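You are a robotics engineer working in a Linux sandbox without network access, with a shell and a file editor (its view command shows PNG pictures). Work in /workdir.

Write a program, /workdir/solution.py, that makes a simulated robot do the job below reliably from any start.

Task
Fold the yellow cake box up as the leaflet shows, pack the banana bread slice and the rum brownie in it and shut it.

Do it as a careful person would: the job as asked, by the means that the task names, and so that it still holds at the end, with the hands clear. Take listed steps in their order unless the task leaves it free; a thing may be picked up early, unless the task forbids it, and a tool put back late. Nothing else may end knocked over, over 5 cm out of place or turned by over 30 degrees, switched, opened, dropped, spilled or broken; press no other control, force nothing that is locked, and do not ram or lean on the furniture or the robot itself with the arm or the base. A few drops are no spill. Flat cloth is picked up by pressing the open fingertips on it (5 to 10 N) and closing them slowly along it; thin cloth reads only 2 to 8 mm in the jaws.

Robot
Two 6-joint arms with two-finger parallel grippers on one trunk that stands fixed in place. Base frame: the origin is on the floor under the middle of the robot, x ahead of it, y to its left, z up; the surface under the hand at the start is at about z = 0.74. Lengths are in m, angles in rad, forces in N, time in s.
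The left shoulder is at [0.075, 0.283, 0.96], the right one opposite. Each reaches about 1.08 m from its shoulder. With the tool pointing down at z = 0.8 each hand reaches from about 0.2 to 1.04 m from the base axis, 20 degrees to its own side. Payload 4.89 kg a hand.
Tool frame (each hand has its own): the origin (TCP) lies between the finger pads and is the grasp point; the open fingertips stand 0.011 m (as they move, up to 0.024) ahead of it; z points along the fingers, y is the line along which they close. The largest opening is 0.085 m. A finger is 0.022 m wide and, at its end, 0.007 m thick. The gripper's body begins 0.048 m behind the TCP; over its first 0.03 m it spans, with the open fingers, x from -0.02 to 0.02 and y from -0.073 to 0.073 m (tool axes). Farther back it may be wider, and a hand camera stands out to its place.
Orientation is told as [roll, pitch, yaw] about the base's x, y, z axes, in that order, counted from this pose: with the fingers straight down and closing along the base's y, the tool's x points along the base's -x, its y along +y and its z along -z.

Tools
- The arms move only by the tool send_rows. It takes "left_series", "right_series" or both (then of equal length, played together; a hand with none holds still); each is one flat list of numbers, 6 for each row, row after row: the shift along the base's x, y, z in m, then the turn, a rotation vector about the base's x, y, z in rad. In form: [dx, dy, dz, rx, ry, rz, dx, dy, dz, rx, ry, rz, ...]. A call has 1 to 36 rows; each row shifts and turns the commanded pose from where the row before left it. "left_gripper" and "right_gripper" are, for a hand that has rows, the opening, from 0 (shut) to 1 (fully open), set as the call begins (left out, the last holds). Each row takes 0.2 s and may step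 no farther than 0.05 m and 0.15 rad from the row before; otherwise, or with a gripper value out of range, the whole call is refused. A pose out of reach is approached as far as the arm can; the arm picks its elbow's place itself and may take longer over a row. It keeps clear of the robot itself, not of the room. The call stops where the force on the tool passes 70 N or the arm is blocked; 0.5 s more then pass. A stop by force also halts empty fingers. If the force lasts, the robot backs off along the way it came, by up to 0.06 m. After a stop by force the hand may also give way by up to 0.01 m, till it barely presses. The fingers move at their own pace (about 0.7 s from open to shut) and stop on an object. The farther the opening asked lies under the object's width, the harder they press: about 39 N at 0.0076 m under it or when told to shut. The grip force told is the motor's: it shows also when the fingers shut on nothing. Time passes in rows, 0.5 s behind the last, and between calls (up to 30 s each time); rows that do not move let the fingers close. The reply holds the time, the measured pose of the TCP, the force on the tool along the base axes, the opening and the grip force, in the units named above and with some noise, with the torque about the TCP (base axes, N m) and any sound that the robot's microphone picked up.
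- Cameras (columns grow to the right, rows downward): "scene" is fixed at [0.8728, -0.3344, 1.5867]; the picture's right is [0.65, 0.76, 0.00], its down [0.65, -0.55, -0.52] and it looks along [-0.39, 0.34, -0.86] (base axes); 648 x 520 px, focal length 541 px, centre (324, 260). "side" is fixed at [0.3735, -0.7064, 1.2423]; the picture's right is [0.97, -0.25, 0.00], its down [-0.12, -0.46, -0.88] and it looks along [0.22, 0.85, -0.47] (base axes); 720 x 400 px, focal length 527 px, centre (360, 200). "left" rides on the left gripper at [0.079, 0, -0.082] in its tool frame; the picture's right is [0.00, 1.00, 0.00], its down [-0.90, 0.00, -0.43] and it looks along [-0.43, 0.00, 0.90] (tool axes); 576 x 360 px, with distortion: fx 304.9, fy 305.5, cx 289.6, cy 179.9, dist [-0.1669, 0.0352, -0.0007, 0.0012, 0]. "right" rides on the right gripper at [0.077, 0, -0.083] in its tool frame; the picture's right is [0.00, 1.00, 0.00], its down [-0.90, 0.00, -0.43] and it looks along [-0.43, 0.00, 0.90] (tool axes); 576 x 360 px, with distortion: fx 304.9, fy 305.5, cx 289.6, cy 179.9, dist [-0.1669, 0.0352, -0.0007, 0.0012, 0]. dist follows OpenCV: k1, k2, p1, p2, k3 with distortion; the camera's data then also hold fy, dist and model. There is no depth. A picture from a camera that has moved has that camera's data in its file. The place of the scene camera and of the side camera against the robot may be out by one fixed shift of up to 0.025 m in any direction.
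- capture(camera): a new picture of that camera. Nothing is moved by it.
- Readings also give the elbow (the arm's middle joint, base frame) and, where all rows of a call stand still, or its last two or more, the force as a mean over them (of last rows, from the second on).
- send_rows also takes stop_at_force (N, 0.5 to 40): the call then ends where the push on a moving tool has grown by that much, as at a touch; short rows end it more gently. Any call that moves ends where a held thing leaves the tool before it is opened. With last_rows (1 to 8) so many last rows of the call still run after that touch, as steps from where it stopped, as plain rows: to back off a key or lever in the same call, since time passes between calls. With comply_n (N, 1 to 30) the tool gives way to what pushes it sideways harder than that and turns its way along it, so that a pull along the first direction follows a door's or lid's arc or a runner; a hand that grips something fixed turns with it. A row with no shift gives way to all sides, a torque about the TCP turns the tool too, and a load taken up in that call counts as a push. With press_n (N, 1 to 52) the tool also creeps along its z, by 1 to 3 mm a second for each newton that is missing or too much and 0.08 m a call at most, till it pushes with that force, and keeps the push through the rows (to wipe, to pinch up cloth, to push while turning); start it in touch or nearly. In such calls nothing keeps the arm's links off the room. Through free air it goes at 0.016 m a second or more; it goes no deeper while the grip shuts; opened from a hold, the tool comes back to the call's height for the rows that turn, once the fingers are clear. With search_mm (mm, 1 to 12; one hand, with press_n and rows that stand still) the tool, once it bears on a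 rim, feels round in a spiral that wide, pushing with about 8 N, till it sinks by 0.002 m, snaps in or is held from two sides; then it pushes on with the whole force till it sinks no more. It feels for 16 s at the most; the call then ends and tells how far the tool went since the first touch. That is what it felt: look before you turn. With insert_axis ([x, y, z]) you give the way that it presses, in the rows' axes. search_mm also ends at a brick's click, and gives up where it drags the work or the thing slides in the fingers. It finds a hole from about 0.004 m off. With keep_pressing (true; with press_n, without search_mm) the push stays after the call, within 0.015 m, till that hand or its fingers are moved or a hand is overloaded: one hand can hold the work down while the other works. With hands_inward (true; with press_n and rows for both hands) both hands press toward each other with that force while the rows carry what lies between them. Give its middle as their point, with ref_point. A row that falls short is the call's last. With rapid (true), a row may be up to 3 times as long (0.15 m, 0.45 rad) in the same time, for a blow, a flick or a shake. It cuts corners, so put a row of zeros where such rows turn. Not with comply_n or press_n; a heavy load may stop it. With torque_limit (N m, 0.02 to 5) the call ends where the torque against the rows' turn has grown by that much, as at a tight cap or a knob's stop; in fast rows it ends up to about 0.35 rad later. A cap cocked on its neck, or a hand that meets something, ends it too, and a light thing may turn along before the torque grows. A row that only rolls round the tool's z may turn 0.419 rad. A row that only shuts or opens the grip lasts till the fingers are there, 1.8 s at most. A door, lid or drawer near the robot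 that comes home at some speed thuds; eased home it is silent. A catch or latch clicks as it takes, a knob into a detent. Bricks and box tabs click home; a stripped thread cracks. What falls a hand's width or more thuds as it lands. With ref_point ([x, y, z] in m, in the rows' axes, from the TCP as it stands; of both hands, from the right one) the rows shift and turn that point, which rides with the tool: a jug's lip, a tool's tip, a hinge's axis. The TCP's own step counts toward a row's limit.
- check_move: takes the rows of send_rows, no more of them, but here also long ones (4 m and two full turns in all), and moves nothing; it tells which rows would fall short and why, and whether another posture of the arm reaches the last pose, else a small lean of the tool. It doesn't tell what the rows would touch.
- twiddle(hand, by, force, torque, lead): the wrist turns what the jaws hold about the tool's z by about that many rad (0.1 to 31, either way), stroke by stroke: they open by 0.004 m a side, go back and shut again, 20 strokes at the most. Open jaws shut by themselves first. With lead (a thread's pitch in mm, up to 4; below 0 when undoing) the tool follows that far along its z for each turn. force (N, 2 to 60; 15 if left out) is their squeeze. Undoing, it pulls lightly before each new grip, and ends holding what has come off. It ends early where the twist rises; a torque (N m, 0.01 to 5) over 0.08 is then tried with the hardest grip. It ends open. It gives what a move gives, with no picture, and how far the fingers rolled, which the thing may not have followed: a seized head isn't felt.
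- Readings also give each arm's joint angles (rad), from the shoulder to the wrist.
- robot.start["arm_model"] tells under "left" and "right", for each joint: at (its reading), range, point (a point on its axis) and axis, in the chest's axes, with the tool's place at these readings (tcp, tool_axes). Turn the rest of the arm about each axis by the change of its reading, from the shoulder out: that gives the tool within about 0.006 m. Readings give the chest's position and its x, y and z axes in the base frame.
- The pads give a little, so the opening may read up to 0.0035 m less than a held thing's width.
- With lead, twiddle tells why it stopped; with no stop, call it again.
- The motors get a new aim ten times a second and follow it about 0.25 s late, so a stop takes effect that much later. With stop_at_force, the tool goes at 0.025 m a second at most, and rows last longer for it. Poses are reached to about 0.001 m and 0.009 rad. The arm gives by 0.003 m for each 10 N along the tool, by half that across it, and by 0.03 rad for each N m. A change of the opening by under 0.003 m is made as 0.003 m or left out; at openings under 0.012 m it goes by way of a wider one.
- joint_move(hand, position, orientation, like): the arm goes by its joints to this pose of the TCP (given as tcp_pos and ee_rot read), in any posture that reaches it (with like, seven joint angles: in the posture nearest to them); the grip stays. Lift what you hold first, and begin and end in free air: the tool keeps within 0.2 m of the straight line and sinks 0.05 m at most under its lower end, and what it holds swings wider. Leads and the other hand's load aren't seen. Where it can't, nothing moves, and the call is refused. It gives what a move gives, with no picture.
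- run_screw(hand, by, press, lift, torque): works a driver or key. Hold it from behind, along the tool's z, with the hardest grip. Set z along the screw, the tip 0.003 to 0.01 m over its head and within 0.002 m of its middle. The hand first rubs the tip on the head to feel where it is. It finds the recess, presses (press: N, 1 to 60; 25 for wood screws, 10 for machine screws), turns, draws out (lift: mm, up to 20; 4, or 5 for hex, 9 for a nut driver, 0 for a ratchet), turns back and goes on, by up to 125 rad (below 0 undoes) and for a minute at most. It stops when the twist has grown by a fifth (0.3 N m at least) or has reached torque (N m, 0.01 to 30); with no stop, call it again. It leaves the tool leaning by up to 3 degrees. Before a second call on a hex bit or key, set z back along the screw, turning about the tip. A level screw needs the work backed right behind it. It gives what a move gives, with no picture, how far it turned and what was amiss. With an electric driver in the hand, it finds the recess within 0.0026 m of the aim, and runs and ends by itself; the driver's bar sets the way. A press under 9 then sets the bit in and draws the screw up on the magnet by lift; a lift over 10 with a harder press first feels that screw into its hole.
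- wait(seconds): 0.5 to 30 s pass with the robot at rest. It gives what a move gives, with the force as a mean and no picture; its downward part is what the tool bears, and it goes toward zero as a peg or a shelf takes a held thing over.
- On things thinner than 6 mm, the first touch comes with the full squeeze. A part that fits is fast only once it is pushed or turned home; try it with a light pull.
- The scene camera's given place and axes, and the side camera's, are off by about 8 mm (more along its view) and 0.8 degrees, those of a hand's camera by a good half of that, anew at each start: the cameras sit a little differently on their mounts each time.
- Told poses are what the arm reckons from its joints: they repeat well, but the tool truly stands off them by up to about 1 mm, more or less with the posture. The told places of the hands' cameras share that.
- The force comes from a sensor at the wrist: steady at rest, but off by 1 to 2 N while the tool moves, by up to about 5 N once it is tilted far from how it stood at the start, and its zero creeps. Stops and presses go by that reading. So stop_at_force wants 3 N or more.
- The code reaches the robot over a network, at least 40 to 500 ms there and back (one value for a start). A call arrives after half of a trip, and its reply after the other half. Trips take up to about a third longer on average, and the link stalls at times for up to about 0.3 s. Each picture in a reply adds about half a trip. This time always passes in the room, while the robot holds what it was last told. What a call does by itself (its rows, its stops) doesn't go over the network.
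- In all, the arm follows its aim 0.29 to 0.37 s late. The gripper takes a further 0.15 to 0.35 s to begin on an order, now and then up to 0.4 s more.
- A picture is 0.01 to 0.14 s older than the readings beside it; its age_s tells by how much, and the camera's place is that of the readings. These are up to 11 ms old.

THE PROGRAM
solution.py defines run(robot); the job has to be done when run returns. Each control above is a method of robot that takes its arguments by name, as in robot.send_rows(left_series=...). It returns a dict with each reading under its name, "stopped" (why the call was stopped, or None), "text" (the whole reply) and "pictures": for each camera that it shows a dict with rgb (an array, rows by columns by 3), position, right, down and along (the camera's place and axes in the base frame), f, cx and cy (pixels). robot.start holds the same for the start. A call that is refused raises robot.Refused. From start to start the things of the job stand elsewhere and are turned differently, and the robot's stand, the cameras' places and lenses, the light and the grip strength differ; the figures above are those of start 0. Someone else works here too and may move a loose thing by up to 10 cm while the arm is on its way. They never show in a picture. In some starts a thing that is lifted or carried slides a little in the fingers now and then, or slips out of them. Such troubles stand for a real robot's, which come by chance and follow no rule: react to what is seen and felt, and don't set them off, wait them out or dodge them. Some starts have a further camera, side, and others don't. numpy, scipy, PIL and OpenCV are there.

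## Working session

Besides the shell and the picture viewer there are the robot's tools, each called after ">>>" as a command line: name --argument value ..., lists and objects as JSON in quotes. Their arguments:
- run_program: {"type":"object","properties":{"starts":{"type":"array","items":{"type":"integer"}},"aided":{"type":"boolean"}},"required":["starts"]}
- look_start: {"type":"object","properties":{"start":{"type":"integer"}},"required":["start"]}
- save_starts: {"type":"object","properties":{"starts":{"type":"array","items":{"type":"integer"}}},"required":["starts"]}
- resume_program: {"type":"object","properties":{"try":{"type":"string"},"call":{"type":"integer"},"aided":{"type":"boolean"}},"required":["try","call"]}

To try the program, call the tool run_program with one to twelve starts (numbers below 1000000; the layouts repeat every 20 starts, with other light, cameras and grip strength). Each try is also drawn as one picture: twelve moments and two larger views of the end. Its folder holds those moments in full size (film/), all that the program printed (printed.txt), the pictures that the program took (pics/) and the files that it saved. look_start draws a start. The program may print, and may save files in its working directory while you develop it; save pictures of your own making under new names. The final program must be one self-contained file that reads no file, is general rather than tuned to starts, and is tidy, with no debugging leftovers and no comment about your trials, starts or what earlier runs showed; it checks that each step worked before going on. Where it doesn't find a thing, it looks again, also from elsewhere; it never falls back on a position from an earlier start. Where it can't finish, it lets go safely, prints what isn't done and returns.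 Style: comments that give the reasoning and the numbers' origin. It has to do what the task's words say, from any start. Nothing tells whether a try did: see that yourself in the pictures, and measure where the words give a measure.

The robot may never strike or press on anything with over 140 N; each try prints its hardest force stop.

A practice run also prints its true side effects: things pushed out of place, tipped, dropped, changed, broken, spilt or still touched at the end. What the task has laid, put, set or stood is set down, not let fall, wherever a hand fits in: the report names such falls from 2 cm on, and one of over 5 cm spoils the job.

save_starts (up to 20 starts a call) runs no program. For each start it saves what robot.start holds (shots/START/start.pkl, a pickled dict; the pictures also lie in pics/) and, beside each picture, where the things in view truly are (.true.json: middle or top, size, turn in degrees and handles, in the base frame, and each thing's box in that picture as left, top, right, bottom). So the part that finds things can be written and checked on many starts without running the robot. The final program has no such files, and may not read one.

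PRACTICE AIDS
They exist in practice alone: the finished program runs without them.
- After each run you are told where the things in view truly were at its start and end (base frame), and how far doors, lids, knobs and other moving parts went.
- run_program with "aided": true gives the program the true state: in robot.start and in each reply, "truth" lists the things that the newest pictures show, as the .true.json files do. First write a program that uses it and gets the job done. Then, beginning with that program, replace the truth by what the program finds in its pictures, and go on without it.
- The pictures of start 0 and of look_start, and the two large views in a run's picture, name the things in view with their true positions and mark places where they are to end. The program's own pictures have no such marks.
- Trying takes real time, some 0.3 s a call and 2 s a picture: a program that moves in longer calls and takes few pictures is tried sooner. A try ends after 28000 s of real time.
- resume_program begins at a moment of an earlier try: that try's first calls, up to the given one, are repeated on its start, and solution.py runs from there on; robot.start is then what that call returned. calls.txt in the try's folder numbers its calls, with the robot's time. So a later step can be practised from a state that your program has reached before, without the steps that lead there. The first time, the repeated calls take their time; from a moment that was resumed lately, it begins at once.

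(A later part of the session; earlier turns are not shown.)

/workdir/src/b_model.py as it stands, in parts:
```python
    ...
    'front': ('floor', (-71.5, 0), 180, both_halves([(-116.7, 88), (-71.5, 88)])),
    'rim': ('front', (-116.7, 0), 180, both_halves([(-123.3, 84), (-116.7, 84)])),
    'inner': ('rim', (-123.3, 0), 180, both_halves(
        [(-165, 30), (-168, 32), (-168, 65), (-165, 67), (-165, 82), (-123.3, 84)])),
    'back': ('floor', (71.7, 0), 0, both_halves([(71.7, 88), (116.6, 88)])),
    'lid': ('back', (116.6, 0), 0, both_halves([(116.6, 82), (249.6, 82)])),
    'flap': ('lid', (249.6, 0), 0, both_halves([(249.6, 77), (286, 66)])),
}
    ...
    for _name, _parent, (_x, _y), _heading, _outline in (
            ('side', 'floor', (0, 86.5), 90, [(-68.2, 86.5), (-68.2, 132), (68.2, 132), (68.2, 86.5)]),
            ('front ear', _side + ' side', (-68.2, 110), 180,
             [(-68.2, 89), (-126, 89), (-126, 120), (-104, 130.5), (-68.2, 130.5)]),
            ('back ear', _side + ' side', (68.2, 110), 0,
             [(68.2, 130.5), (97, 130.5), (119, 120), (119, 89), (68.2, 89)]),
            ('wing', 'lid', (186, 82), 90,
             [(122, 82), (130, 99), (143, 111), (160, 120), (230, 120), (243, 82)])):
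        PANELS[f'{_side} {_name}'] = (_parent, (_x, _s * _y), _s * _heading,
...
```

```bash
cd /workdir; python3 - <<'E'
s=open('src/b_model.py').read()
for a,b in (("[(-165, 30), (-168, 32), (-168, 65), (-165, 67), (-165, 82), (-123.3, 84)]","[(-166.8, 30), (-169.6, 32), (-169.6, 65), (-166.8, 67), (-166.8, 81.4), (-123.3, 83.7)]"),
 ("(-123.3, 84), (-116.7, 84)","(-123.3, 83.7), (-116.7, 83.7)"),
 ("(-68.2, 132), (68.2, 132)","(-68.2, 131.8), (68.2, 131.8)"),
 ("[(-68.2, 89), (-126, 89), (-126, 120), (-104, 130.5), (-68.2, 130.5)]","[(-68.2, 89), (-127.4, 89), (-127.4, 120.5), (-105, 130.1), (-68.2, 130.1)]"),
 ("[(68.2, 130.5), (97, 130.5), (119, 120), (119, 89), (68.2, 89)]","[(68.2, 130.1), (99, 130.1), (119.7, 120.2), (119.7, 89), (68.2, 89)]"),
 ("[(122, 82), (130, 99), (143, 111), (160, 120), (230, 120), (243, 82)]","[(121, 82), (130, 98.5), (144, 109.5), (164, 119.3), (228.5, 119.3), (243.5, 82)]"),
 ("(249.6, 77), (286, 66)","(249.6, 77.5), (286.5, 65.5)")):
    assert a in s,a; s=s.replace(a,b)
open('src/b_model.py','w').write(s)
E
python3 dev/t_cal.py
```

```text
1 [-0.45  1.68 -0.12] 0.91 [-1.91 -2.12 -7.99  0.07 -0.03 -0.04] [-7.29  2.32  3.17  0.03  0.14  0.01] 0.9
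    [-0.1  0.   0. ] [-0.3  0.4 -0. ] [0.4 0.2 0. ] [-0.1  0.4 -0. ] [-0.1 -0.2  0. ] [-0.2 -0.3  0. ] [ 0.6 -0.  -0. ] [ 0.3 -0.5 -0. ]
13 [-1.12 -0.03  0.02] 0.95 [-3.48 -1.6   5.59  0.27  0.29 -0.36] [-1.19 -4.06 -5.31 -0.37  0.08 -0.29] 0.7
    [-0.1  0.2  0. ] [0.1 0.3 0. ] [ 0.3  0.3 -0.1] [ 0.1  0.5 -0. ] [-0.3 -0.2  0. ] [-0.  -0.4 -0. ] [ 0.1 -0.   0. ] [-0.  -0.5  0. ]
16 [-0.18 -0.91  0.16] 0.92 [-5.58 -2.83  9.72 -0.16  0.69  0.05] [ 1.01 -5.15  1.11  0.21  0.33 -0.36] 0.8
    [-0.1  0.1 -0. ] [-0.8  0.1 -0. ] [0.7 0.2 0. ] [-0.2  0.6  0.1] [ 0.  -0.1  0. ] [-0.  -0.4  0. ] [0.7 0.  0. ] [ 0.2 -0.2 -0. ]
18 [-0.58 -1.32  0.02] 0.91 [ 3.1   1.71 -1.69 -0.27  0.41 -0.21] [-1.55  0.14 -6.46  0.23  0.16  0.71] 0.8
    [-0.  -0.4  0.1] [-0.4 -0.4  0. ] [-0.2 -0.3  0. ] [-0.8 -0.7 -0. ] [0.4 0.8 0. ] [ 0.4  0.3 -0.1] [ 0.6  0.6 -0.1] [ 0.   0.4 -0. ]
-170,35:0.3 -170,40:0.6 -170,45:0.6 -170,50:0.7 -170,55:0.8 -170,60:0.5 -167,2:0.4 -167,7:0.4 -167,12:0.3 -167,17:0.3 -167,22:0.2 -167,27:0.5 -167,73:0.5 -167,78:0.3 -161,82:-0.5 -156,82:-0.5 -151,82:-0.3 -146,82:-0.1 -141,83:-0.1 -136,83:0.0 -131,83:-0.2 -127,92:0.2 -127,98:0.4 -127,107:0.0 -127,112:0.2 -127,118:-0.1 -122,123:-0.0 -117,85:1.3 -115,126:0.2 -111,128:0.4 -102,130:-0.3 -97,130:-0.2 -92,130:-0.1 -87,130:-0.1 -82,130:-0.3 -77,130:-0.3 -72,130:-0.2 -65,132:-0.2 -55,132:-0.1 -45,132:-0.2 -35,132:-0.1 -25,132:-0.1 -15,132:-0.1 -5,132:-0.1 5,132:-0.2 15,132:-0.2 25,132:-0.3 35,132:-0.3 45,132:-0.2 55,132:-0.2 65,132:-0.3 76,130:-0.4 86,130:-0.3 96,130:-0.3 103,128:0.2 108,126:0.1 112,124:0.0 117,121:-0.1 120,107:0.4 120,117:0.3 129,96:-0.3 134,101:-0.3 138,105:-0.3 142,108:-0.5 148,111:-0.3 152,114:-0.0 157,116:0.0 161,118:-0.1 170,119:-0.1 176,119:-0.1 180,119:-0.2 186,119:-0.2 190,119:-0.2 196,119:-0.2 200,119:-0.1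 206,119:-0.1 210,119:-0.1 216,119:-0.1 220,119:-0.0 226,119:-0.3 231,112:-0.0 233,107:-0.1 235,103:-0.0 237,99:-0.1 239,94:-0.1 242,82:2.5 245,82:1.4 250,76:2.7 252,77:0.3 257,75:-0.0 262,73:0.1 267,72:-0.0 271,70:0.0 276,69:-0.0 281,67:0.1 286,2:0.1 286,12:0.2 286,22:0.3 286,32:0.2 286,42:0.1 286,52:0.1 286,62:-0.2
```

```bash
cd /workdir
ls runs/046_start16/pics | grep png | tr '\n' ' '; echo; grep -n "ear(b" runs/017_start7/solution.py; sed -n '/^def run/,$p' runs/015_start7/solution.py | head -20; cut -c1-150 runs/015_start7/printed.txt | head -20; ls runs/045_start7/pics | wc -l
```

```text
000_left.png 000_right.png 000_scene.png 000_side.png 001_scene.png 003_left.png 004_right.png 008_right.png 011_right.png 013_right.png 020_left.png 023_left.png 025_left.png 
153:def ear(b,h,ex,end=155,wait=0,z=14,d=34,r=14):
164:    ear(b,'left',-1); ear(b,'left',1,160,12)
168:    ear(b,'right',1,160,12); ear(b,'right',-1)
def run(robot):
    b=Bot(robot); b.snap('side'); b.snap('scene'); b.frame(); b.snap('side')
    S=Scoop(90,(0,86.5,0),45.5,lead=-1)
    free(b,'right'); free(b,'left')
    b.go(left=up(S.near(0),120),right=up(lean_pose((0,-15,3),-90,20),120),grip={'right':0,'left':50})
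    hold(b,'right',0,-15,20)
    t=scoop(b,'left',S)
    A=lambda:print('   set',b.tr('yellow cake box left side')['now'])
    b.go(left=S.arc(t,130),hold=1,tag='arc')
    back=lambda:(b.go(left=S.arc(55,130)[::-2]+[S.at(55)],hold=2),A())
    fw=lambda:b.go(left=S.arc(55,130)[::-2][::-1],hold=1,tag='fw')
    back()
    for w in (30,30):
        fw(); robot.wait(seconds=w); back()
    for k in range(4):
        fw(); back()
    b.snap('side','side')
frame [561.8  -6.3 740. ] 2.79
[9] hold r tip=(-0 -5 6) e=(-0.2 -0.3 -0.1) F=(-4.1 -1.2 21.2) op=0/23 | RBE=-1 RFE=-1 RS=79
[11] table l tip=(3 150 0) e=(1.5 -0.1 0.8) F=(2.6 5.1 28.2) op=49/8 | 
table at -1.25
[12] push l tip=(3 147 0) e=(2.0 4.4 0.3) F=(2.3 17.2 27.3) op=49/6 | 
[13] lift l tip=(-2 146 -0) e=(-3.7 2.7 -3.2) F=(-7.6 10.8 22.6) op=50/9 | 
[14] swap l tip=(-1 142 -3) e=(-0.3 -0.1 -3.8) F=(1.8 1.7 16.3) op=50/4 | 
[15] arc l tip=(-2 77 16) e=(-1.6 0.3 -10.2) F=(-0.5 -0.2 0.0) op=51/0 | LS=1
   set 1.3
[17] fw l tip=(-1 77 16) e=(-1.3 0.2 -10.0) F=(-0.3 0.6 -0.5) op=51/0 | 
   set 1.2
[19] fw l tip=(-2 77 16) e=(-1.7 0.2 -10.3) F=(0.2 0.1 0.0) op=50/0 | 
   set 1.2
[21] fw l tip=(-2 77 16) e=(-1.8 0.4 -10.1) F=(0.2 0.1 0.7) op=51/0 | 
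   set 1.2
[23] fw l tip=(-2 76 15) e=(-2.0 -0.2 -10.7) F=(0.2 -0.4 0.2) op=50/0 | 
   set 1.2
[25] fw l tip=(-2 77 16) e=(-1.8 0.5 -10.0) F=(-0.0 -0.3 0.1) op=51/0 | 
   set 1.2
[27] fw l tip=(-2 77 15) e=(-1.9 0.2 -10.7) F=(-0.4 -1.1 0.9) op=50/0 | 
8
```

```bash
cd /workdir && cat src/a_base.py src/b_model.py src/c_view.py
```

```text
"""Fold the yellow cake box, pack the two cakes and shut it.

Lengths are in mm and angles in degrees; they become m and rad only at the robot's interface.
The box frame has its origin on the table under the middle of the box's floor, x toward the
lid, y to the left and z up.
"""
import cv2
import numpy as np
from scipy.optimize import least_squares
from scipy.spatial.transform import Rotation

HANDS = ('left', 'right')
SIGN = {'left': 1, 'right': -1}
OTHER = {'left': 'right', 'right': 'left'}
TABLE = 740.0


class Failed(Exception):
    """A step that could not be done."""


# ---------------------------------------------------------------- geometry

def vec(*values):
    return np.array(values, float)


def cos_sin(angle):
    return np.cos(np.radians(angle)), np.sin(np.radians(angle))


def turn(axis, angle):
    return Rotation.from_rotvec(np.radians(angle) * np.asarray(axis, float)).as_matrix()


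def rx(angle):
    return turn((1, 0, 0), angle)


def ry(angle):
    return turn((0, 1, 0), angle)


def rz(angle):
    return turn((0, 0, 1), angle)


def on_table(place, points):
    """Points of a frame that lies on the table at place = (x, y, yaw), in the base frame."""
    return np.asarray(points, float) @ rz(place[2]).T + (place[0], place[1], TABLE)


# ---------------------------------------------------------------- the blank

CARD = 3.0


def both_halves(left_half):
    return left_half + [(x, -y) for x, y in left_half[::-1]]


# Each panel of the flat blank: the panel it hangs on, a point of its crease, the direction
# (degrees) in which it leads away from the crease, and its outline. Measured on the blank.
PANELS = {
    'floor': (None, (0, 0), 0, both_halves([(-71.5, 86.5), (71.7, 86.5)])),
    'front': ('floor', (-71.5, 0), 180, both_halves([(-116.7, 88), (-71.5, 88)])),
    'rim': ('front', (-116.7, 0), 180, both_halves([(-123.3, 83.7), (-116.7, 83.7)])),
    'inner': ('rim', (-123.3, 0), 180, both_halves(
        [(-166.8, 30), (-169.6, 32), (-169.6, 65), (-166.8, 67), (-166.8, 81.4), (-123.3, 83.7)])),
    'back': ('floor', (71.7, 0), 0, both_halves([(71.7, 88), (116.6, 88)])),
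    'lid': ('back', (116.6, 0), 0, both_halves([(116.6, 82), (249.6, 82)])),
    'flap': ('lid', (249.6, 0), 0, both_halves([(249.6, 77.5), (286.5, 65.5)])),
}
for _side, _s in SIGN.items():
    for _name, _parent, (_x, _y), _heading, _outline in (
            ('side', 'floor', (0, 86.5), 90, [(-68.2, 86.5), (-68.2, 131.8), (68.2, 131.8), (68.2, 86.5)]),
            ('front ear', _side + ' side', (-68.2, 110), 180,
             [(-68.2, 89), (-127.4, 89), (-127.4, 120.5), (-105, 130.1), (-68.2, 130.1)]),
            ('back ear', _side + ' side', (68.2, 110), 0,
             [(68.2, 130.1), (99, 130.1), (119.7, 120.2), (119.7, 89), (68.2, 89)]),
            ('wing', 'lid', (186, 82), 90,
             [(121, 82), (130, 98.5), (144, 109.5), (164, 119.3), (228.5, 119.3), (243.5, 82)])):
        PANELS[f'{_side} {_name}'] = (_parent, (_x, _s * _y), _s * _heading,
                                      [(x, _s * y) for x, y in _outline][::_s])


def folded(name, points, angles):
    """Where points of a panel (x, y on the flat blank, z from its underside) are in the box frame."""
    points = np.asarray(points, float)
    while name != 'floor':
        parent, (x, y), heading, _ = PANELS[name]
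        if angles.get(name):
            c, s = cos_sin(heading)
            crease = vec(x, y, CARD / 2)
            points = (points - crease) @ turn((s, -c, 0), angles[name]).T + crease
        name = parent
    return points


def outline(name, z=CARD):
    return np.array([(x, y, z) for x, y in PANELS[name][3]])


def rim_samples(name, spacing=5.0):
    """Points along a panel's outline, clear of its corners, and the outward normals there."""
    corners = outline(name)
    points, normals = [], []
    for a, b in zip(corners, np.roll(corners, -1, 0)):
        length = np.linalg.norm(b - a)
        along = (b - a) / length
        for s in np.arange(3.0, length - 2.9, spacing):
            points.append(a + s * along)
            normals.append((-along[1], along[0], 0))
    return np.array(points), np.array(normals)


# ---------------------------------------------------------------- pictures

class View:
    """A picture with its camera. mount = the camera's true shift (mm) and turn (degrees) from
    its told place, in its own axes."""

    def __init__(self, picture, mount):
        self.picture = picture
        self.mount = mount
        self.rgb = picture['rgb'].astype(np.float32)
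        self.axes = np.array([picture[k] for k in ('right', 'down', 'along')], float)
        self.told = np.asarray(picture['position'], float) * 1000
        r, g, b = cv2.split(cv2.GaussianBlur(self.rgb, (0, 0), 0.7))
        # Shading cancels in this ratio: the card reads 0.75 to 1.1, the wood 0.25 to 0.55.
        self.yellow = 3 * (g - b) / (r + g + b + 20)

    def eye(self):
        return self.told + self.mount[:3] @ self.axes

    def project(self, points, mount=None):
        mount = self.mount if mount is None else mount
        p = self.picture
        d = ((points - self.told) @ self.axes.T - mount[:3]) @ turn(mount[3:], 1)
        depth = np.maximum(d[..., 2], 1.0)
        x, y = d[..., 0] / depth, d[..., 1] / depth
        k1, k2, p1, p2, k3 = p.get('dist', (0, 0, 0, 0, 0))
        r2 = x * x + y * y
        k = 1 + r2 * (k1 + r2 * (k2 + r2 * k3))
        x, y = x * k + 2 * p1 * x * y + p2 * (r2 + 2 * x * x), y * k + p1 * (r2 + 2 * y * y) + 2 * p2 * x * y
        return np.clip(np.stack([p['f'] * x + p['cx'], p.get('fy', p['f']) * y + p['cy']], -1) - 0.5, -3000, 3000)

    def inside(self, pixels, margin=2):
        size = vec(*self.rgb.shape[1::-1])
        return np.all((pixels >= margin) & (pixels <= size - 1 - margin), -1)

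    def cover(self, place, angles):
        """The mask of the pixels that the box covers."""
        mask = np.zeros(self.rgb.shape[:2], np.uint8)
        for name in PANELS:
            for z in (0, CARD):
                corners = outline(name, z)
                ring = np.linspace(corners, np.roll(corners, -1, 0), 5, axis=1).reshape(-1, 3)
                pixels = self.project(on_table(place, folded(name, ring, angles)))
                cv2.fillPoly(mask, [np.round(pixels * 16).astype(np.int32)], 1, shift=4)
        return mask


def sample(image, pixels):
    pixels = pixels.astype(np.float32)
    return cv2.remap(image, pixels[..., 0], pixels[..., 1], cv2.INTER_LINEAR)


def card_edges(view, place, angles, names, reach):
    """Find the named panels' edges where they stand against something that isn't card.

    Returns, for each point that was found within reach pixels: the point in the box frame, the
    pixel of the edge and the edge's normal in the picture; and how many were looked for.
    """
    points, beside, along = [], [], []
    for name in names:
        p, n = rim_samples(name)
        lower, upper = folded(name, p - (0, 0, CARD), angles), folded(name, p, angles)
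        facing = np.sum((view.eye() - on_table(place, upper)) * ((upper - lower) @ rz(place[2]).T), 1) > 0
        p[~facing, 2] = 0
        points.append(folded(name, p, angles))
        beside.append(folded(name, p + n, angles))
        along.append(folded(name, p + np.cross(n, (0, 0, 1)), angles))
    points = np.concatenate(points)
    pixels, beside, along = (view.project(on_table(place, q))
                             for q in (points, np.concatenate(beside), np.concatenate(along)))
    normals = (along - pixels)[:, ::-1] * (1, -1)
    normals *= np.sign(np.sum(normals * (beside - pixels), 1))[:, None]
    normals /= np.maximum(np.linalg.norm(normals, axis=1), 1e-9)[:, None]
    outward = pixels[:, None] + vec(3.5, 6, 8)[:, None] * normals[:, None]
    clear = view.inside(outward).all(1) & view.inside(pixels - 6 * normals)
    clear &= sample(view.cover(place, angles), outward).max(1) == 0
    points, pixels, normals = points[clear], pixels[clear], normals[clear]
    if not len(points):
        return points, pixels, normals, 0
    steps = np.arange(-reach - 5, reach + 5.01, 0.5)
    sideways = vec(-1.5, 0, 1.5)[:, None, None, None] * (normals[:, ::-1] * (1, -1))[:, None]
    lines = pixels[:, None] + steps[:, None] * normals[:, None] + sideways
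    yellow = np.mean([sample(view.yellow, line) for line in lines], 0)
    colour = np.mean([sample(view.rgb, line) for line in lines], 0)
    drop = yellow[:, 6:-14] - yellow[:, 14:-6]
    found, edges = [], []
    for i, k in enumerate(drop.argmax(1) + 10):
        if drop[i, k - 10] < 0.18 or yellow[i, k - 9:k - 4].mean() < 0.65:
            continue
        # Unlike the ratio, this difference is linear across a blurred edge: its half height is the edge.
        card, ground = colour[i, k - 9:k - 5].mean(0), colour[i, k + 6:k + 10].mean(0)
        ratio = min((ground[1] + 6) / (ground[2] + 4), 2.2)
        level = (colour[i, k - 6:k + 7] - ground) @ (0, 1, -ratio)
        full = (card - ground) @ (0, 1, -ratio)
        if full > 15 and view.inside(lines[1, i, k + 10]):
            found.append(i)
            edges.append(steps[k - 6] - 0.25 + 0.5 * np.clip(level / full, 0, 1).sum())
    return points[found], pixels[found] + normals[found] * vec(*edges)[:, None], normals[found], len(points)


def fit_box(views, place, angles, names, reaches=(12, 6, 3), mounts=()):
    """Refine the box's place by its edges, and with it the given camera mounts (in place).

    Returns the place and the share of the edge points that agree with it within a pixel.
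    """
    spread = np.tile((5, 5, 5, 0.6, 0.6, 0.6), len(mounts))  # the told accuracy of a mount
    share = 0.0
    for reach in reaches:
        edges = [card_edges(view, place, angles, names, reach) for view in views]
        if sum(len(e[0]) for e in edges) < 12:
            return place, 0.0

        def misfit(x):
            trial = {id(m): x[3 + 6 * i:9 + 6 * i] for i, m in enumerate(mounts)}
            errors = [np.sum((view.project(on_table(x, points), trial.get(id(view.mount))) - pixels) * normals, 1)
                      for view, (points, pixels, normals, _) in zip(views, edges)]
            return np.concatenate(errors + [0.5 * x[3:] / spread])

        result = least_squares(misfit, np.concatenate([place, *mounts]), loss='cauchy',
                               f_scale=reach / 6, x_scale='jac', max_nfev=15)
        place = result.x[:3]
        for i, mount in enumerate(mounts):
            mount[:] = result.x[3 + 6 * i:9 + 6 * i]
        share = (np.sum(np.abs(result.fun) < 1.0) - len(spread)) / sum(e[3] for e in edges)
    return place, share
```

```bash
cd /workdir && cat dev/lib2.py && ls dev runs | head -150
```

```text
import numpy as np, cv2, pickle, json
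from scipy.spatial.transform import Rotation as Rot
np.set_printoptions(precision=1, suppress=True, linewidth=180)
R0 = np.diag([-1.0, 1.0, -1.0])
D=np.radians
def rpy(r,p,y): return Rot.from_euler('xyz',[r,p,y]).as_matrix() @ R0
def rv(v): return Rot.from_rotvec(v).as_matrix()
def Rz(a): return rv([0,0,D(a)])
def Ry(a): return rv([0,D(a),0])
def Rx(a): return rv([D(a),0,0])
def cs(a): return np.cos(D(a)),np.sin(D(a))
V=lambda *a: np.array(a,float)
H=('left','right')
def ztip(w): return 24-56.85+np.sqrt(57.15**2-(w/2-5.9)**2)
def P(point,R,off):
    "box-frame pose (mm) that puts tool point off at point"
    return V(*point)-R@V(*off),R
class Bot:
    def __init__(s, robot):
        s.r=robot; s.last=robot.start; s.n=0; s.quiet=False
        s.cmd={h:s.pose(h) for h in H}; s.F0={h:np.zeros(3) for h in H}
        s.c=V(0,0,740); s.B=np.eye(3)
    def pose(s,h): return np.array(s.last[h+'_tcp_pos'],float)*1000, rpy(*s.last[h+'_ee_rot'])
    def force(s,h): return s.B.T@np.array(s.last.get(h+'_mean force',s.last[h+'_ft_force']),float)
    def W(s,q): return s.c+s.B@q[0], s.B@q[1]
    def here(s,h):
        p,R=s.pose(h); return s.B.T@(p-s.c), s.B.T@R
    def tip(s,h,off=None):
        p,R=s.here(h); return p+R@V(*(off or (0,0,ztip(s.last[h+'_opening']*1000))))
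    def line(s,a,b,step,turn,n=None):
        w=Rot.from_matrix(b[1]@a[1].T).as_rotvec()
        if n is None: n=max(1,int(np.ceil(max(np.linalg.norm(b[0]-a[0])/step,np.linalg.norm(w)/D(turn))-1e-9)))
        return [(a[0]+(b[0]-a[0])*k/n, rv(w*k/n)@a[1]) for k in range(1,n+1)]
    def go(s,step=40,turn=8,grip=None,tag='',hold=0,kw={},still=False,**t):
        t={h:[s.W(q) for q in (v if isinstance(v,list) else [v])] for h,v in t.items()}
        for h in t:
            if np.linalg.norm(s.force(h))<3.2: s.cmd[h]=s.pose(h)
        m=max(len(v) for v in t.values()); paths={h:[] for h in t}; cur=dict(s.cmd)
        for k in range(m):
            tg={h:v[min(k,len(v)-1)] for h,v in t.items()}
            n=max(len(s.line(cur[h],tg[h],step,turn)) for h in t)
            for h in t: paths[h]+=s.line(cur[h],tg[h],step,turn,n=n); cur[h]=tg[h]
        for h in t: paths[h]+=[paths[h][-1]]*hold
        n=max(len(v) for v in paths.values())
        i=0
        while i<n:
            a={}; new={}
            for h,v in paths.items():
                p,R=s.cmd[h]; rows=[]
                for q,Q in v[i:i+36]:
                    rows+=list((q-p)/1000)+list(Rot.from_matrix(Q@R.T).as_rotvec()); p,R=q,Q
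                a[h+'_series']=[0.0 if still else float(x) for x in rows]; new[h]=(p,R)
                if grip and h in grip and i==0: a[h+'_gripper']=float(np.clip(grip[h]/85,0,1))
            s.last=s.r.send_rows(**a,**kw); s.n+=1
            s.cmd.update(new); st=s.last['stopped']
            if st:
                for h in paths: s.cmd[h]=s.pose(h)
                if 'held thing' in st:
                    i+=max(1,int(st.split('row ')[1].split()[0])-1)
                    if i<n: continue
                s.show(tag,list(paths)); return False
            i+=36
        s.show(tag,list(paths))
        return True
    def show(s,tag,hs):
        L=s.last
        snd=[ln for ln in L['text'].split('\n') if ln.split(':')[0] not in L and ln.strip() or 'sound' in ln or 'heard' in ln]
        if not tag and not L['stopped'] and not snd: return
        f=lambda v,d=1:'('+' '.join(f'{x:.{d}f}' for x in v)+')'
        o=f"[{s.n}] {tag}"
        for h in hs:
            p,R=s.pose(h)
            o+=f" {h[0]} tip={f(s.tip(h),0)} e={f(s.B.T@(p-s.cmd[h][0]))} F={f(s.force(h))} op={L[h+'_opening']*1000:.0f}/{L[h+'_grip_force']:.0f}"
        print(o+(f" STOP {L['stopped'][:170]}" if L['stopped'] else '')+' | '+s.angles(),*[x[:100] for x in snd])
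    def snap(s,cam,name=None):
        r=s.r.capture(camera=cam); s.n+=1; s.last={**s.last,'truth':r.get('truth',[])}
        p=r['pictures'][cam]
        if name:
            cv2.imwrite(name+'.png',p['rgb'][:,:,::-1]); pickle.dump(p,open(name+'.pkl','wb'))
        return p
    def tr(s,name):
        for t in s.last['truth']:
            if t['name']==name: return t
    def angles(s):
        o=[]
        if not hasattr(s,'seen'): s.seen={}
        for t in s.last.get('truth',[]):
            if 'now' in t:
                k=''.join(w[0] for w in t['name'].split()[3:]).upper()+('d' if t['name'].endswith(' lid') else '')
                if abs(t['now']-s.seen.get(k,0))>0.9: o.append(k+f"={t['now']:.0f}"); s.seen[k]=t['now']
            if t['name']=='yellow cake box':
                q=s.B.T@(V(*t['centre'])*1000-s.c)-[0,0,1.5]; ya=(t['yaw']+90-np.degrees(s.a)+180)%360-180
                if np.abs(q).max()>1.4 or abs(ya)>1 or t['tilt']: o.append(f"box={q.round(0)},{ya:.0f},{t['tilt']}")
        return ' '.join(sorted(o))
    def frame(s):
        T=s.last['truth']; b=[t for t in T if t['name']=='yellow cake box'][0]
        a=D(b['yaw']+90); c=V(*b['centre'])*1000
        loc={'right side':(0,-86.5),'left side':(0,86.5),'back wall':(71.6,0),'front wall':(-71.5,0)}
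        flat={'right back ear':(93.7,-108.8),'left back ear':(93.7,108.8),'right lid wing':(186.1,-99),'left lid wing':(186.1,99),'lid':(183.4,0),'lid flap':(267.7,0),'left side':(0,109.2),'right side':(0,-109.2)}
        A=[(0,0)];Q=[c[:2]]
        for t in T:
            n=t['name'][16:]
            if n in loc: A.append(loc[n]); Q.append(V(*t['pivot'][:2])*1000)
            if n in flat and abs(t['now'])<0.6 and abs(t['centre'][2]-0.7415)<0.0011: A.append(flat[n]); Q.append(V(*t['centre'][:2])*1000)
        if len(A)>3:
            za=np.array(A)@[1,1j]; zb=np.array(Q)@[1,1j]; a=np.angle(np.sum((zb-zb.mean())*np.conj(za-za.mean()))); t=zb.mean()-np.exp(1j*a)*za.mean(); c=V(t.real,t.imag,0)
        s.c=V(c[0],c[1],740); s.B=rv([0,0,a]); s.a=a
        print('frame',s.c,round(np.degrees(a),2))


OUTC=np.diag([1.,-1,-1])   # tool x along the local 'out'
SG={'left':1,'right':-1}
def up(q,dz): return q[0]+[0,0,dz],q[1]
def lean_pose(p,head,lean):
    return P(p,Rz(head)@Ry(lean)@OUTC,(11,0,24))
def hold(b,h,x,y,lean=25,head=None,force=25):
    head=90*SG[h] if head is None else head
    q=lean_pose((x,y,3),head,lean)
    b.go(**{h:[up(q,90),up(q,10)]},grip={h:0})
    b.go(**{h:up(q,-1)},step=4)
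    b.go(**{h:up(q,-1)},hold=6,tag='hold',kw=dict(press_n=force,keep_pressing=True,insert_axis=[0,0,-1]),still=True)
def free(b,h,dz=90):
    b.cmd[h]=b.pose(h); b.go(**{h:up(b.here(h),dz)},step=30,hold=1); b.cmd[h]=b.pose(h)
class Scoop:
    def __init__(s,head,hinge,L,w=50,lead=1,flip=False):
        s.F=Rz(head); s.O=V(*hinge); s.L=L; s.w=w; s.lead=lead; s.flip=flip; s.s=w/2+3.3; s.z=0
    def pose(s,o,z,al,roll,yaw,fin):
        "fin=+1 first finger, -1 second; roll lifts the first finger, yaw leads with it"
        k=s.lead; R=s.F@Ry(al)@Rx(k*roll)@Rz(k*yaw)@OUTC
        p,R=P(s.O+s.F@V(o,fin*k*s.s,z+s.z),R,(-11,-fin*k*s.s,ztip(s.w)))
        return p,(R@Rz(180) if s.flip else R)
    def near(s,z): return s.pose(s.L+4,z,-5,-1,7,1)
    def start(s,over=3.5,lift=6):
        L=s.L; roll=np.degrees(np.arcsin(lift/(2*s.s))); s.roll=roll; s.lift=lift; s.over=over
        o=[s.pose(L+4-(4+over)*k,-0.5,-5,-1,7,1) for k in (0.3,0.6,0.8,1)]
        o+=[s.pose(L-over-0.4*k,-0.5+(lift+0.2)*k,-5,-1+(roll+1)*k,7,1) for k in np.linspace(0,1,6)[1:]]
        o+=[s.pose(L-over-0.4,lift-0.3,-5*k,roll,7*k,1) for k in (0.66,0.33,0)]
        o+=[s.pose(L-over-0.4,-0.3,0,roll,-6*k,-1) for k in (0.33,0.66,1)]
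        return o
    def at(s,th,amax=20,hend=11):
        L=s.L; h0=s.lift-1; t0=np.degrees(np.arcsin(h0/L)); c,sn=cs(th)
        al=min(amax,np.degrees(np.arcsin(np.clip((L*sn-h0)/26,0,1))))*np.interp(th,[80,110],[1,0.4])
        h=np.interp(th+amax,[62,88],[h0,hend]); ov=np.interp(th+al,[45,65],[s.over,0])
        C=V((L-ov)*c+1.5*sn,1.5+(L-ov)*sn-1.5*c); q=C-h*V(*cs(max(90-al,th)))
        rise=L*sn-h0
        return s.pose(q[0],max(q[1],-0.3),al,s.roll*np.interp(rise,[2,14],[1,0]),-6*np.interp(rise,[14,26],[1,0]),-1)
    def arc(s,a,b,**k):
        t=[a]
        while t[-1]<b: t.append(min(b,t[-1]+np.degrees(np.interp(t[-1],[20,50],[2,4.5])/s.L)))
        return [s.at(x,**k) for x in t[1:]]
def scoop(b,h,S,**k):
    b.go(**{h:[up(S.near(0),100),S.near(8)]},grip={h:S.w})
    b.go(**{h:S.near(-2)},step=3,hold=3,tag='table')
    dz=b.here(h)[0][2]-S.near(0)[0][2]; print('table at',round(dz,2)); S.z=dz
    st=S.start(**k)
    b.go(**{h:st[:4]},hold=2,tag='push'); b.go(**{h:st[4:9]},hold=2,tag='lift'); b.go(**{h:st[9:]},hold=2,tag='swap')
    return np.degrees(np.arcsin((S.lift-1)/S.L))
def ear(b,h,ex,end=155,wait=0,z=14,d=34,r=14):
    sg=SG[h]; R=Rz(90*sg)@OUTC
    def q(f):
        c,s=cs(f); return P((ex*(68.2+d*c+r*s),sg*(88-d*s+r*c),z),R,(0,0,24))
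    b.go(**{h:[up(q(-28),60),q(-28)]},grip={h:0},step=25)
    b.go(**{h:[q(f) for f in np.linspace(-28,end,20)[1:]]},hold=2,tag='ear')
    if wait: b.last={**b.last,**b.r.wait(seconds=wait)}; b.n+=1
    b.go(**{h:[q(f) for f in np.linspace(end,55,6)[1:]]+[up(q(55),60)]},hold=1,step=25,tag='rel')
def roll(b,Y=-15):
    def T(x,z,al,off=0): return P((x,Y,z),Ry(-al)@R0,(off,0,24))
    def A(th):
        c,s=cs(th); return T(-71.5-85*c-1.5*s,1.5+85*s-1.5*c,np.interp(th,[35,70],[20,35]),-11)
    b.go(right=A(62),grip={'right':0},step=4,hold=2,tag='shut')
    b.go(right=[A(t) for t in np.linspace(62,93,8)[1:]],hold=1,tag='up')
    b.go(right=T(-66,99.5,35,-11),step=2,hold=2,tag='over')
    for x,z,al in ((-72,88,18),(-68,85,8),(-60,77,3),(-48,64,0),(-37,50,0),(-33,40,0),(-32,32,0),(-35,23,0)):
        ok=b.go(right=T(x,z,al),step=3,turn=3,hold=2,tag=f'z{z}')
        if np.linalg.norm(b.force('right'))>25: return False
    return True
def u(a): return V(-cs(a)[0],cs(a)[1])
FH=V(-71.5,1.5)
def Yp(p,g,w,fin=0,Y=-5):
    "closing along box x; fin=+1 outer tip, -1 inner tip; g lean toward the robot"
    return P((p[0],Y,p[1]),Ry(-g)@Rz(90)@R0,(0,fin*w/2,ztip(w)))
def fork(f,a,back=0): return Yp(FH+52.3*u(f)+(8+back)*u(a),90-a,5)
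def onIW(f,wt,iw,d): return FH+45.2*u(f)+6.6*u(f+wt)+d*u(f+wt+iw)+1.5*u(f+wt+iw-90)
def flatten(b,h,S,r=30,end=172,wait=10):
    R=S.F@Ry(5)@OUTC
    def q(t,do=0):
        c,s=cs(t); p,Q=P(S.O+S.F@V(r*c+1.5*s+do,0,1.5+r*s-1.5*c),R,(-11,0,24)); return p,(Q@Rz(180) if S.flip else Q)
    b.go(**{h:[up(q(35,22),60),q(35,22)]},grip={h:0},hold=1,step=20)
    b.go(**{h:[q(t) for t in np.linspace(40,end,18)]},step=6,hold=2,tag='flat')
    if wait: b.last={**b.last,**b.r.wait(seconds=wait)}; b.n+=1
    b.go(**{h:[q(t) for t in np.linspace(end,85,6)[1:]]+[q(80,15),up(q(80,15),70)]},hold=1,step=20,tag='rel')
def v(a): return V(*cs(a))
BH=V(71.7,1.5)
def onlid(bw,ld,d): return BH+45*v(bw)+d*v(bw+ld)+1.5*v(bw+ld-90)
def Bp(bw,ld,d=122,al=10,Y=-30,do=0):
    "closed finger behind the lid, camera toward the robot"
    T=bw+ld
    p=onlid(bw,ld,d) if T>=90-al else onlid(bw,ld,133)-11*v(90-al)
    return P((p[0]+do,Y,p[1]),Ry(al)@R0,(11,0,24))
def onflap(bw,ld,fl,r): return BH+45*v(bw)+133*v(bw+ld)+r*v(bw+ld+fl)+1.5*v(bw+ld+fl-90)
def Ap(ld,fl,r=22,g=45,Y=35,d=(0,0)):
    p=onflap(90,ld,fl,r)+d; k=np.interp(ld+fl,[125,145],[6.5,-6.5])
    return P((p[0],Y,p[1]),Ry(-g)@Rz(-90)@R0,(0,-k,24))
def cage1(bw,ld,g,w,Y,d=121,do=0):
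    T=bw+ld
    p=onlid(bw,ld,d) if T>=90+g else onlid(bw,ld,133)-12*v(90+g)
    return Yp(p+[do,0],g,w,-1,Y)
def cage2(ld,fl,r,w,Y,gap=0):
    f=onflap(90,ld,fl,r); h=onlid(90,ld,0)+gap*v(ld); e=v(90+ld)
    t=(f-h)@e; n=np.linalg.norm(f-h-t*e); p=h+(t-np.sqrt(w*w-n*n))*e
    return Yp(f,np.degrees(np.arctan2(p[1]-f[1],p[0]-f[0])),w,1,Y)
dev:
e1.py
e10.py
e11.py
e12.py
e13.py
e14.py
e15.py
e16.py
e17.py
e18.py
e19.py
e2.py
e20.py
e21.py
e22.py
e23.py
e24.py
e25.py
e26.py
e27.py
e28.py
e29.py
e3.py
e4.py
e5.py
e6.py
e7.py
e8.py
e9.py
ik.py
layouts.pkl
lib0.py
lib1.py
lib2.py
t_cal.py

runs:
002_start1
003_start0
004_start0
005_start0
006_start0
007_start0
008_start7
009_start7
010_start7
011_start7
012_start7
013_start7
014_start7
015_start7
016_start7
017_start7
018_start7
019_start7
020_start7
021_start7
022_start7
023_start7
024_start7
025_start7
026_start7
027_start7
028_start7
029_start7
030_start7
031_start7
032_start7
033_start7
034_start7
035_start7
036_start7
037_start7
038_start7
039_start7
040_start7
041_start7
042_start7
043_start7
044_start7
045_start7
046_start1
046_start13
046_start16
046_start18
```

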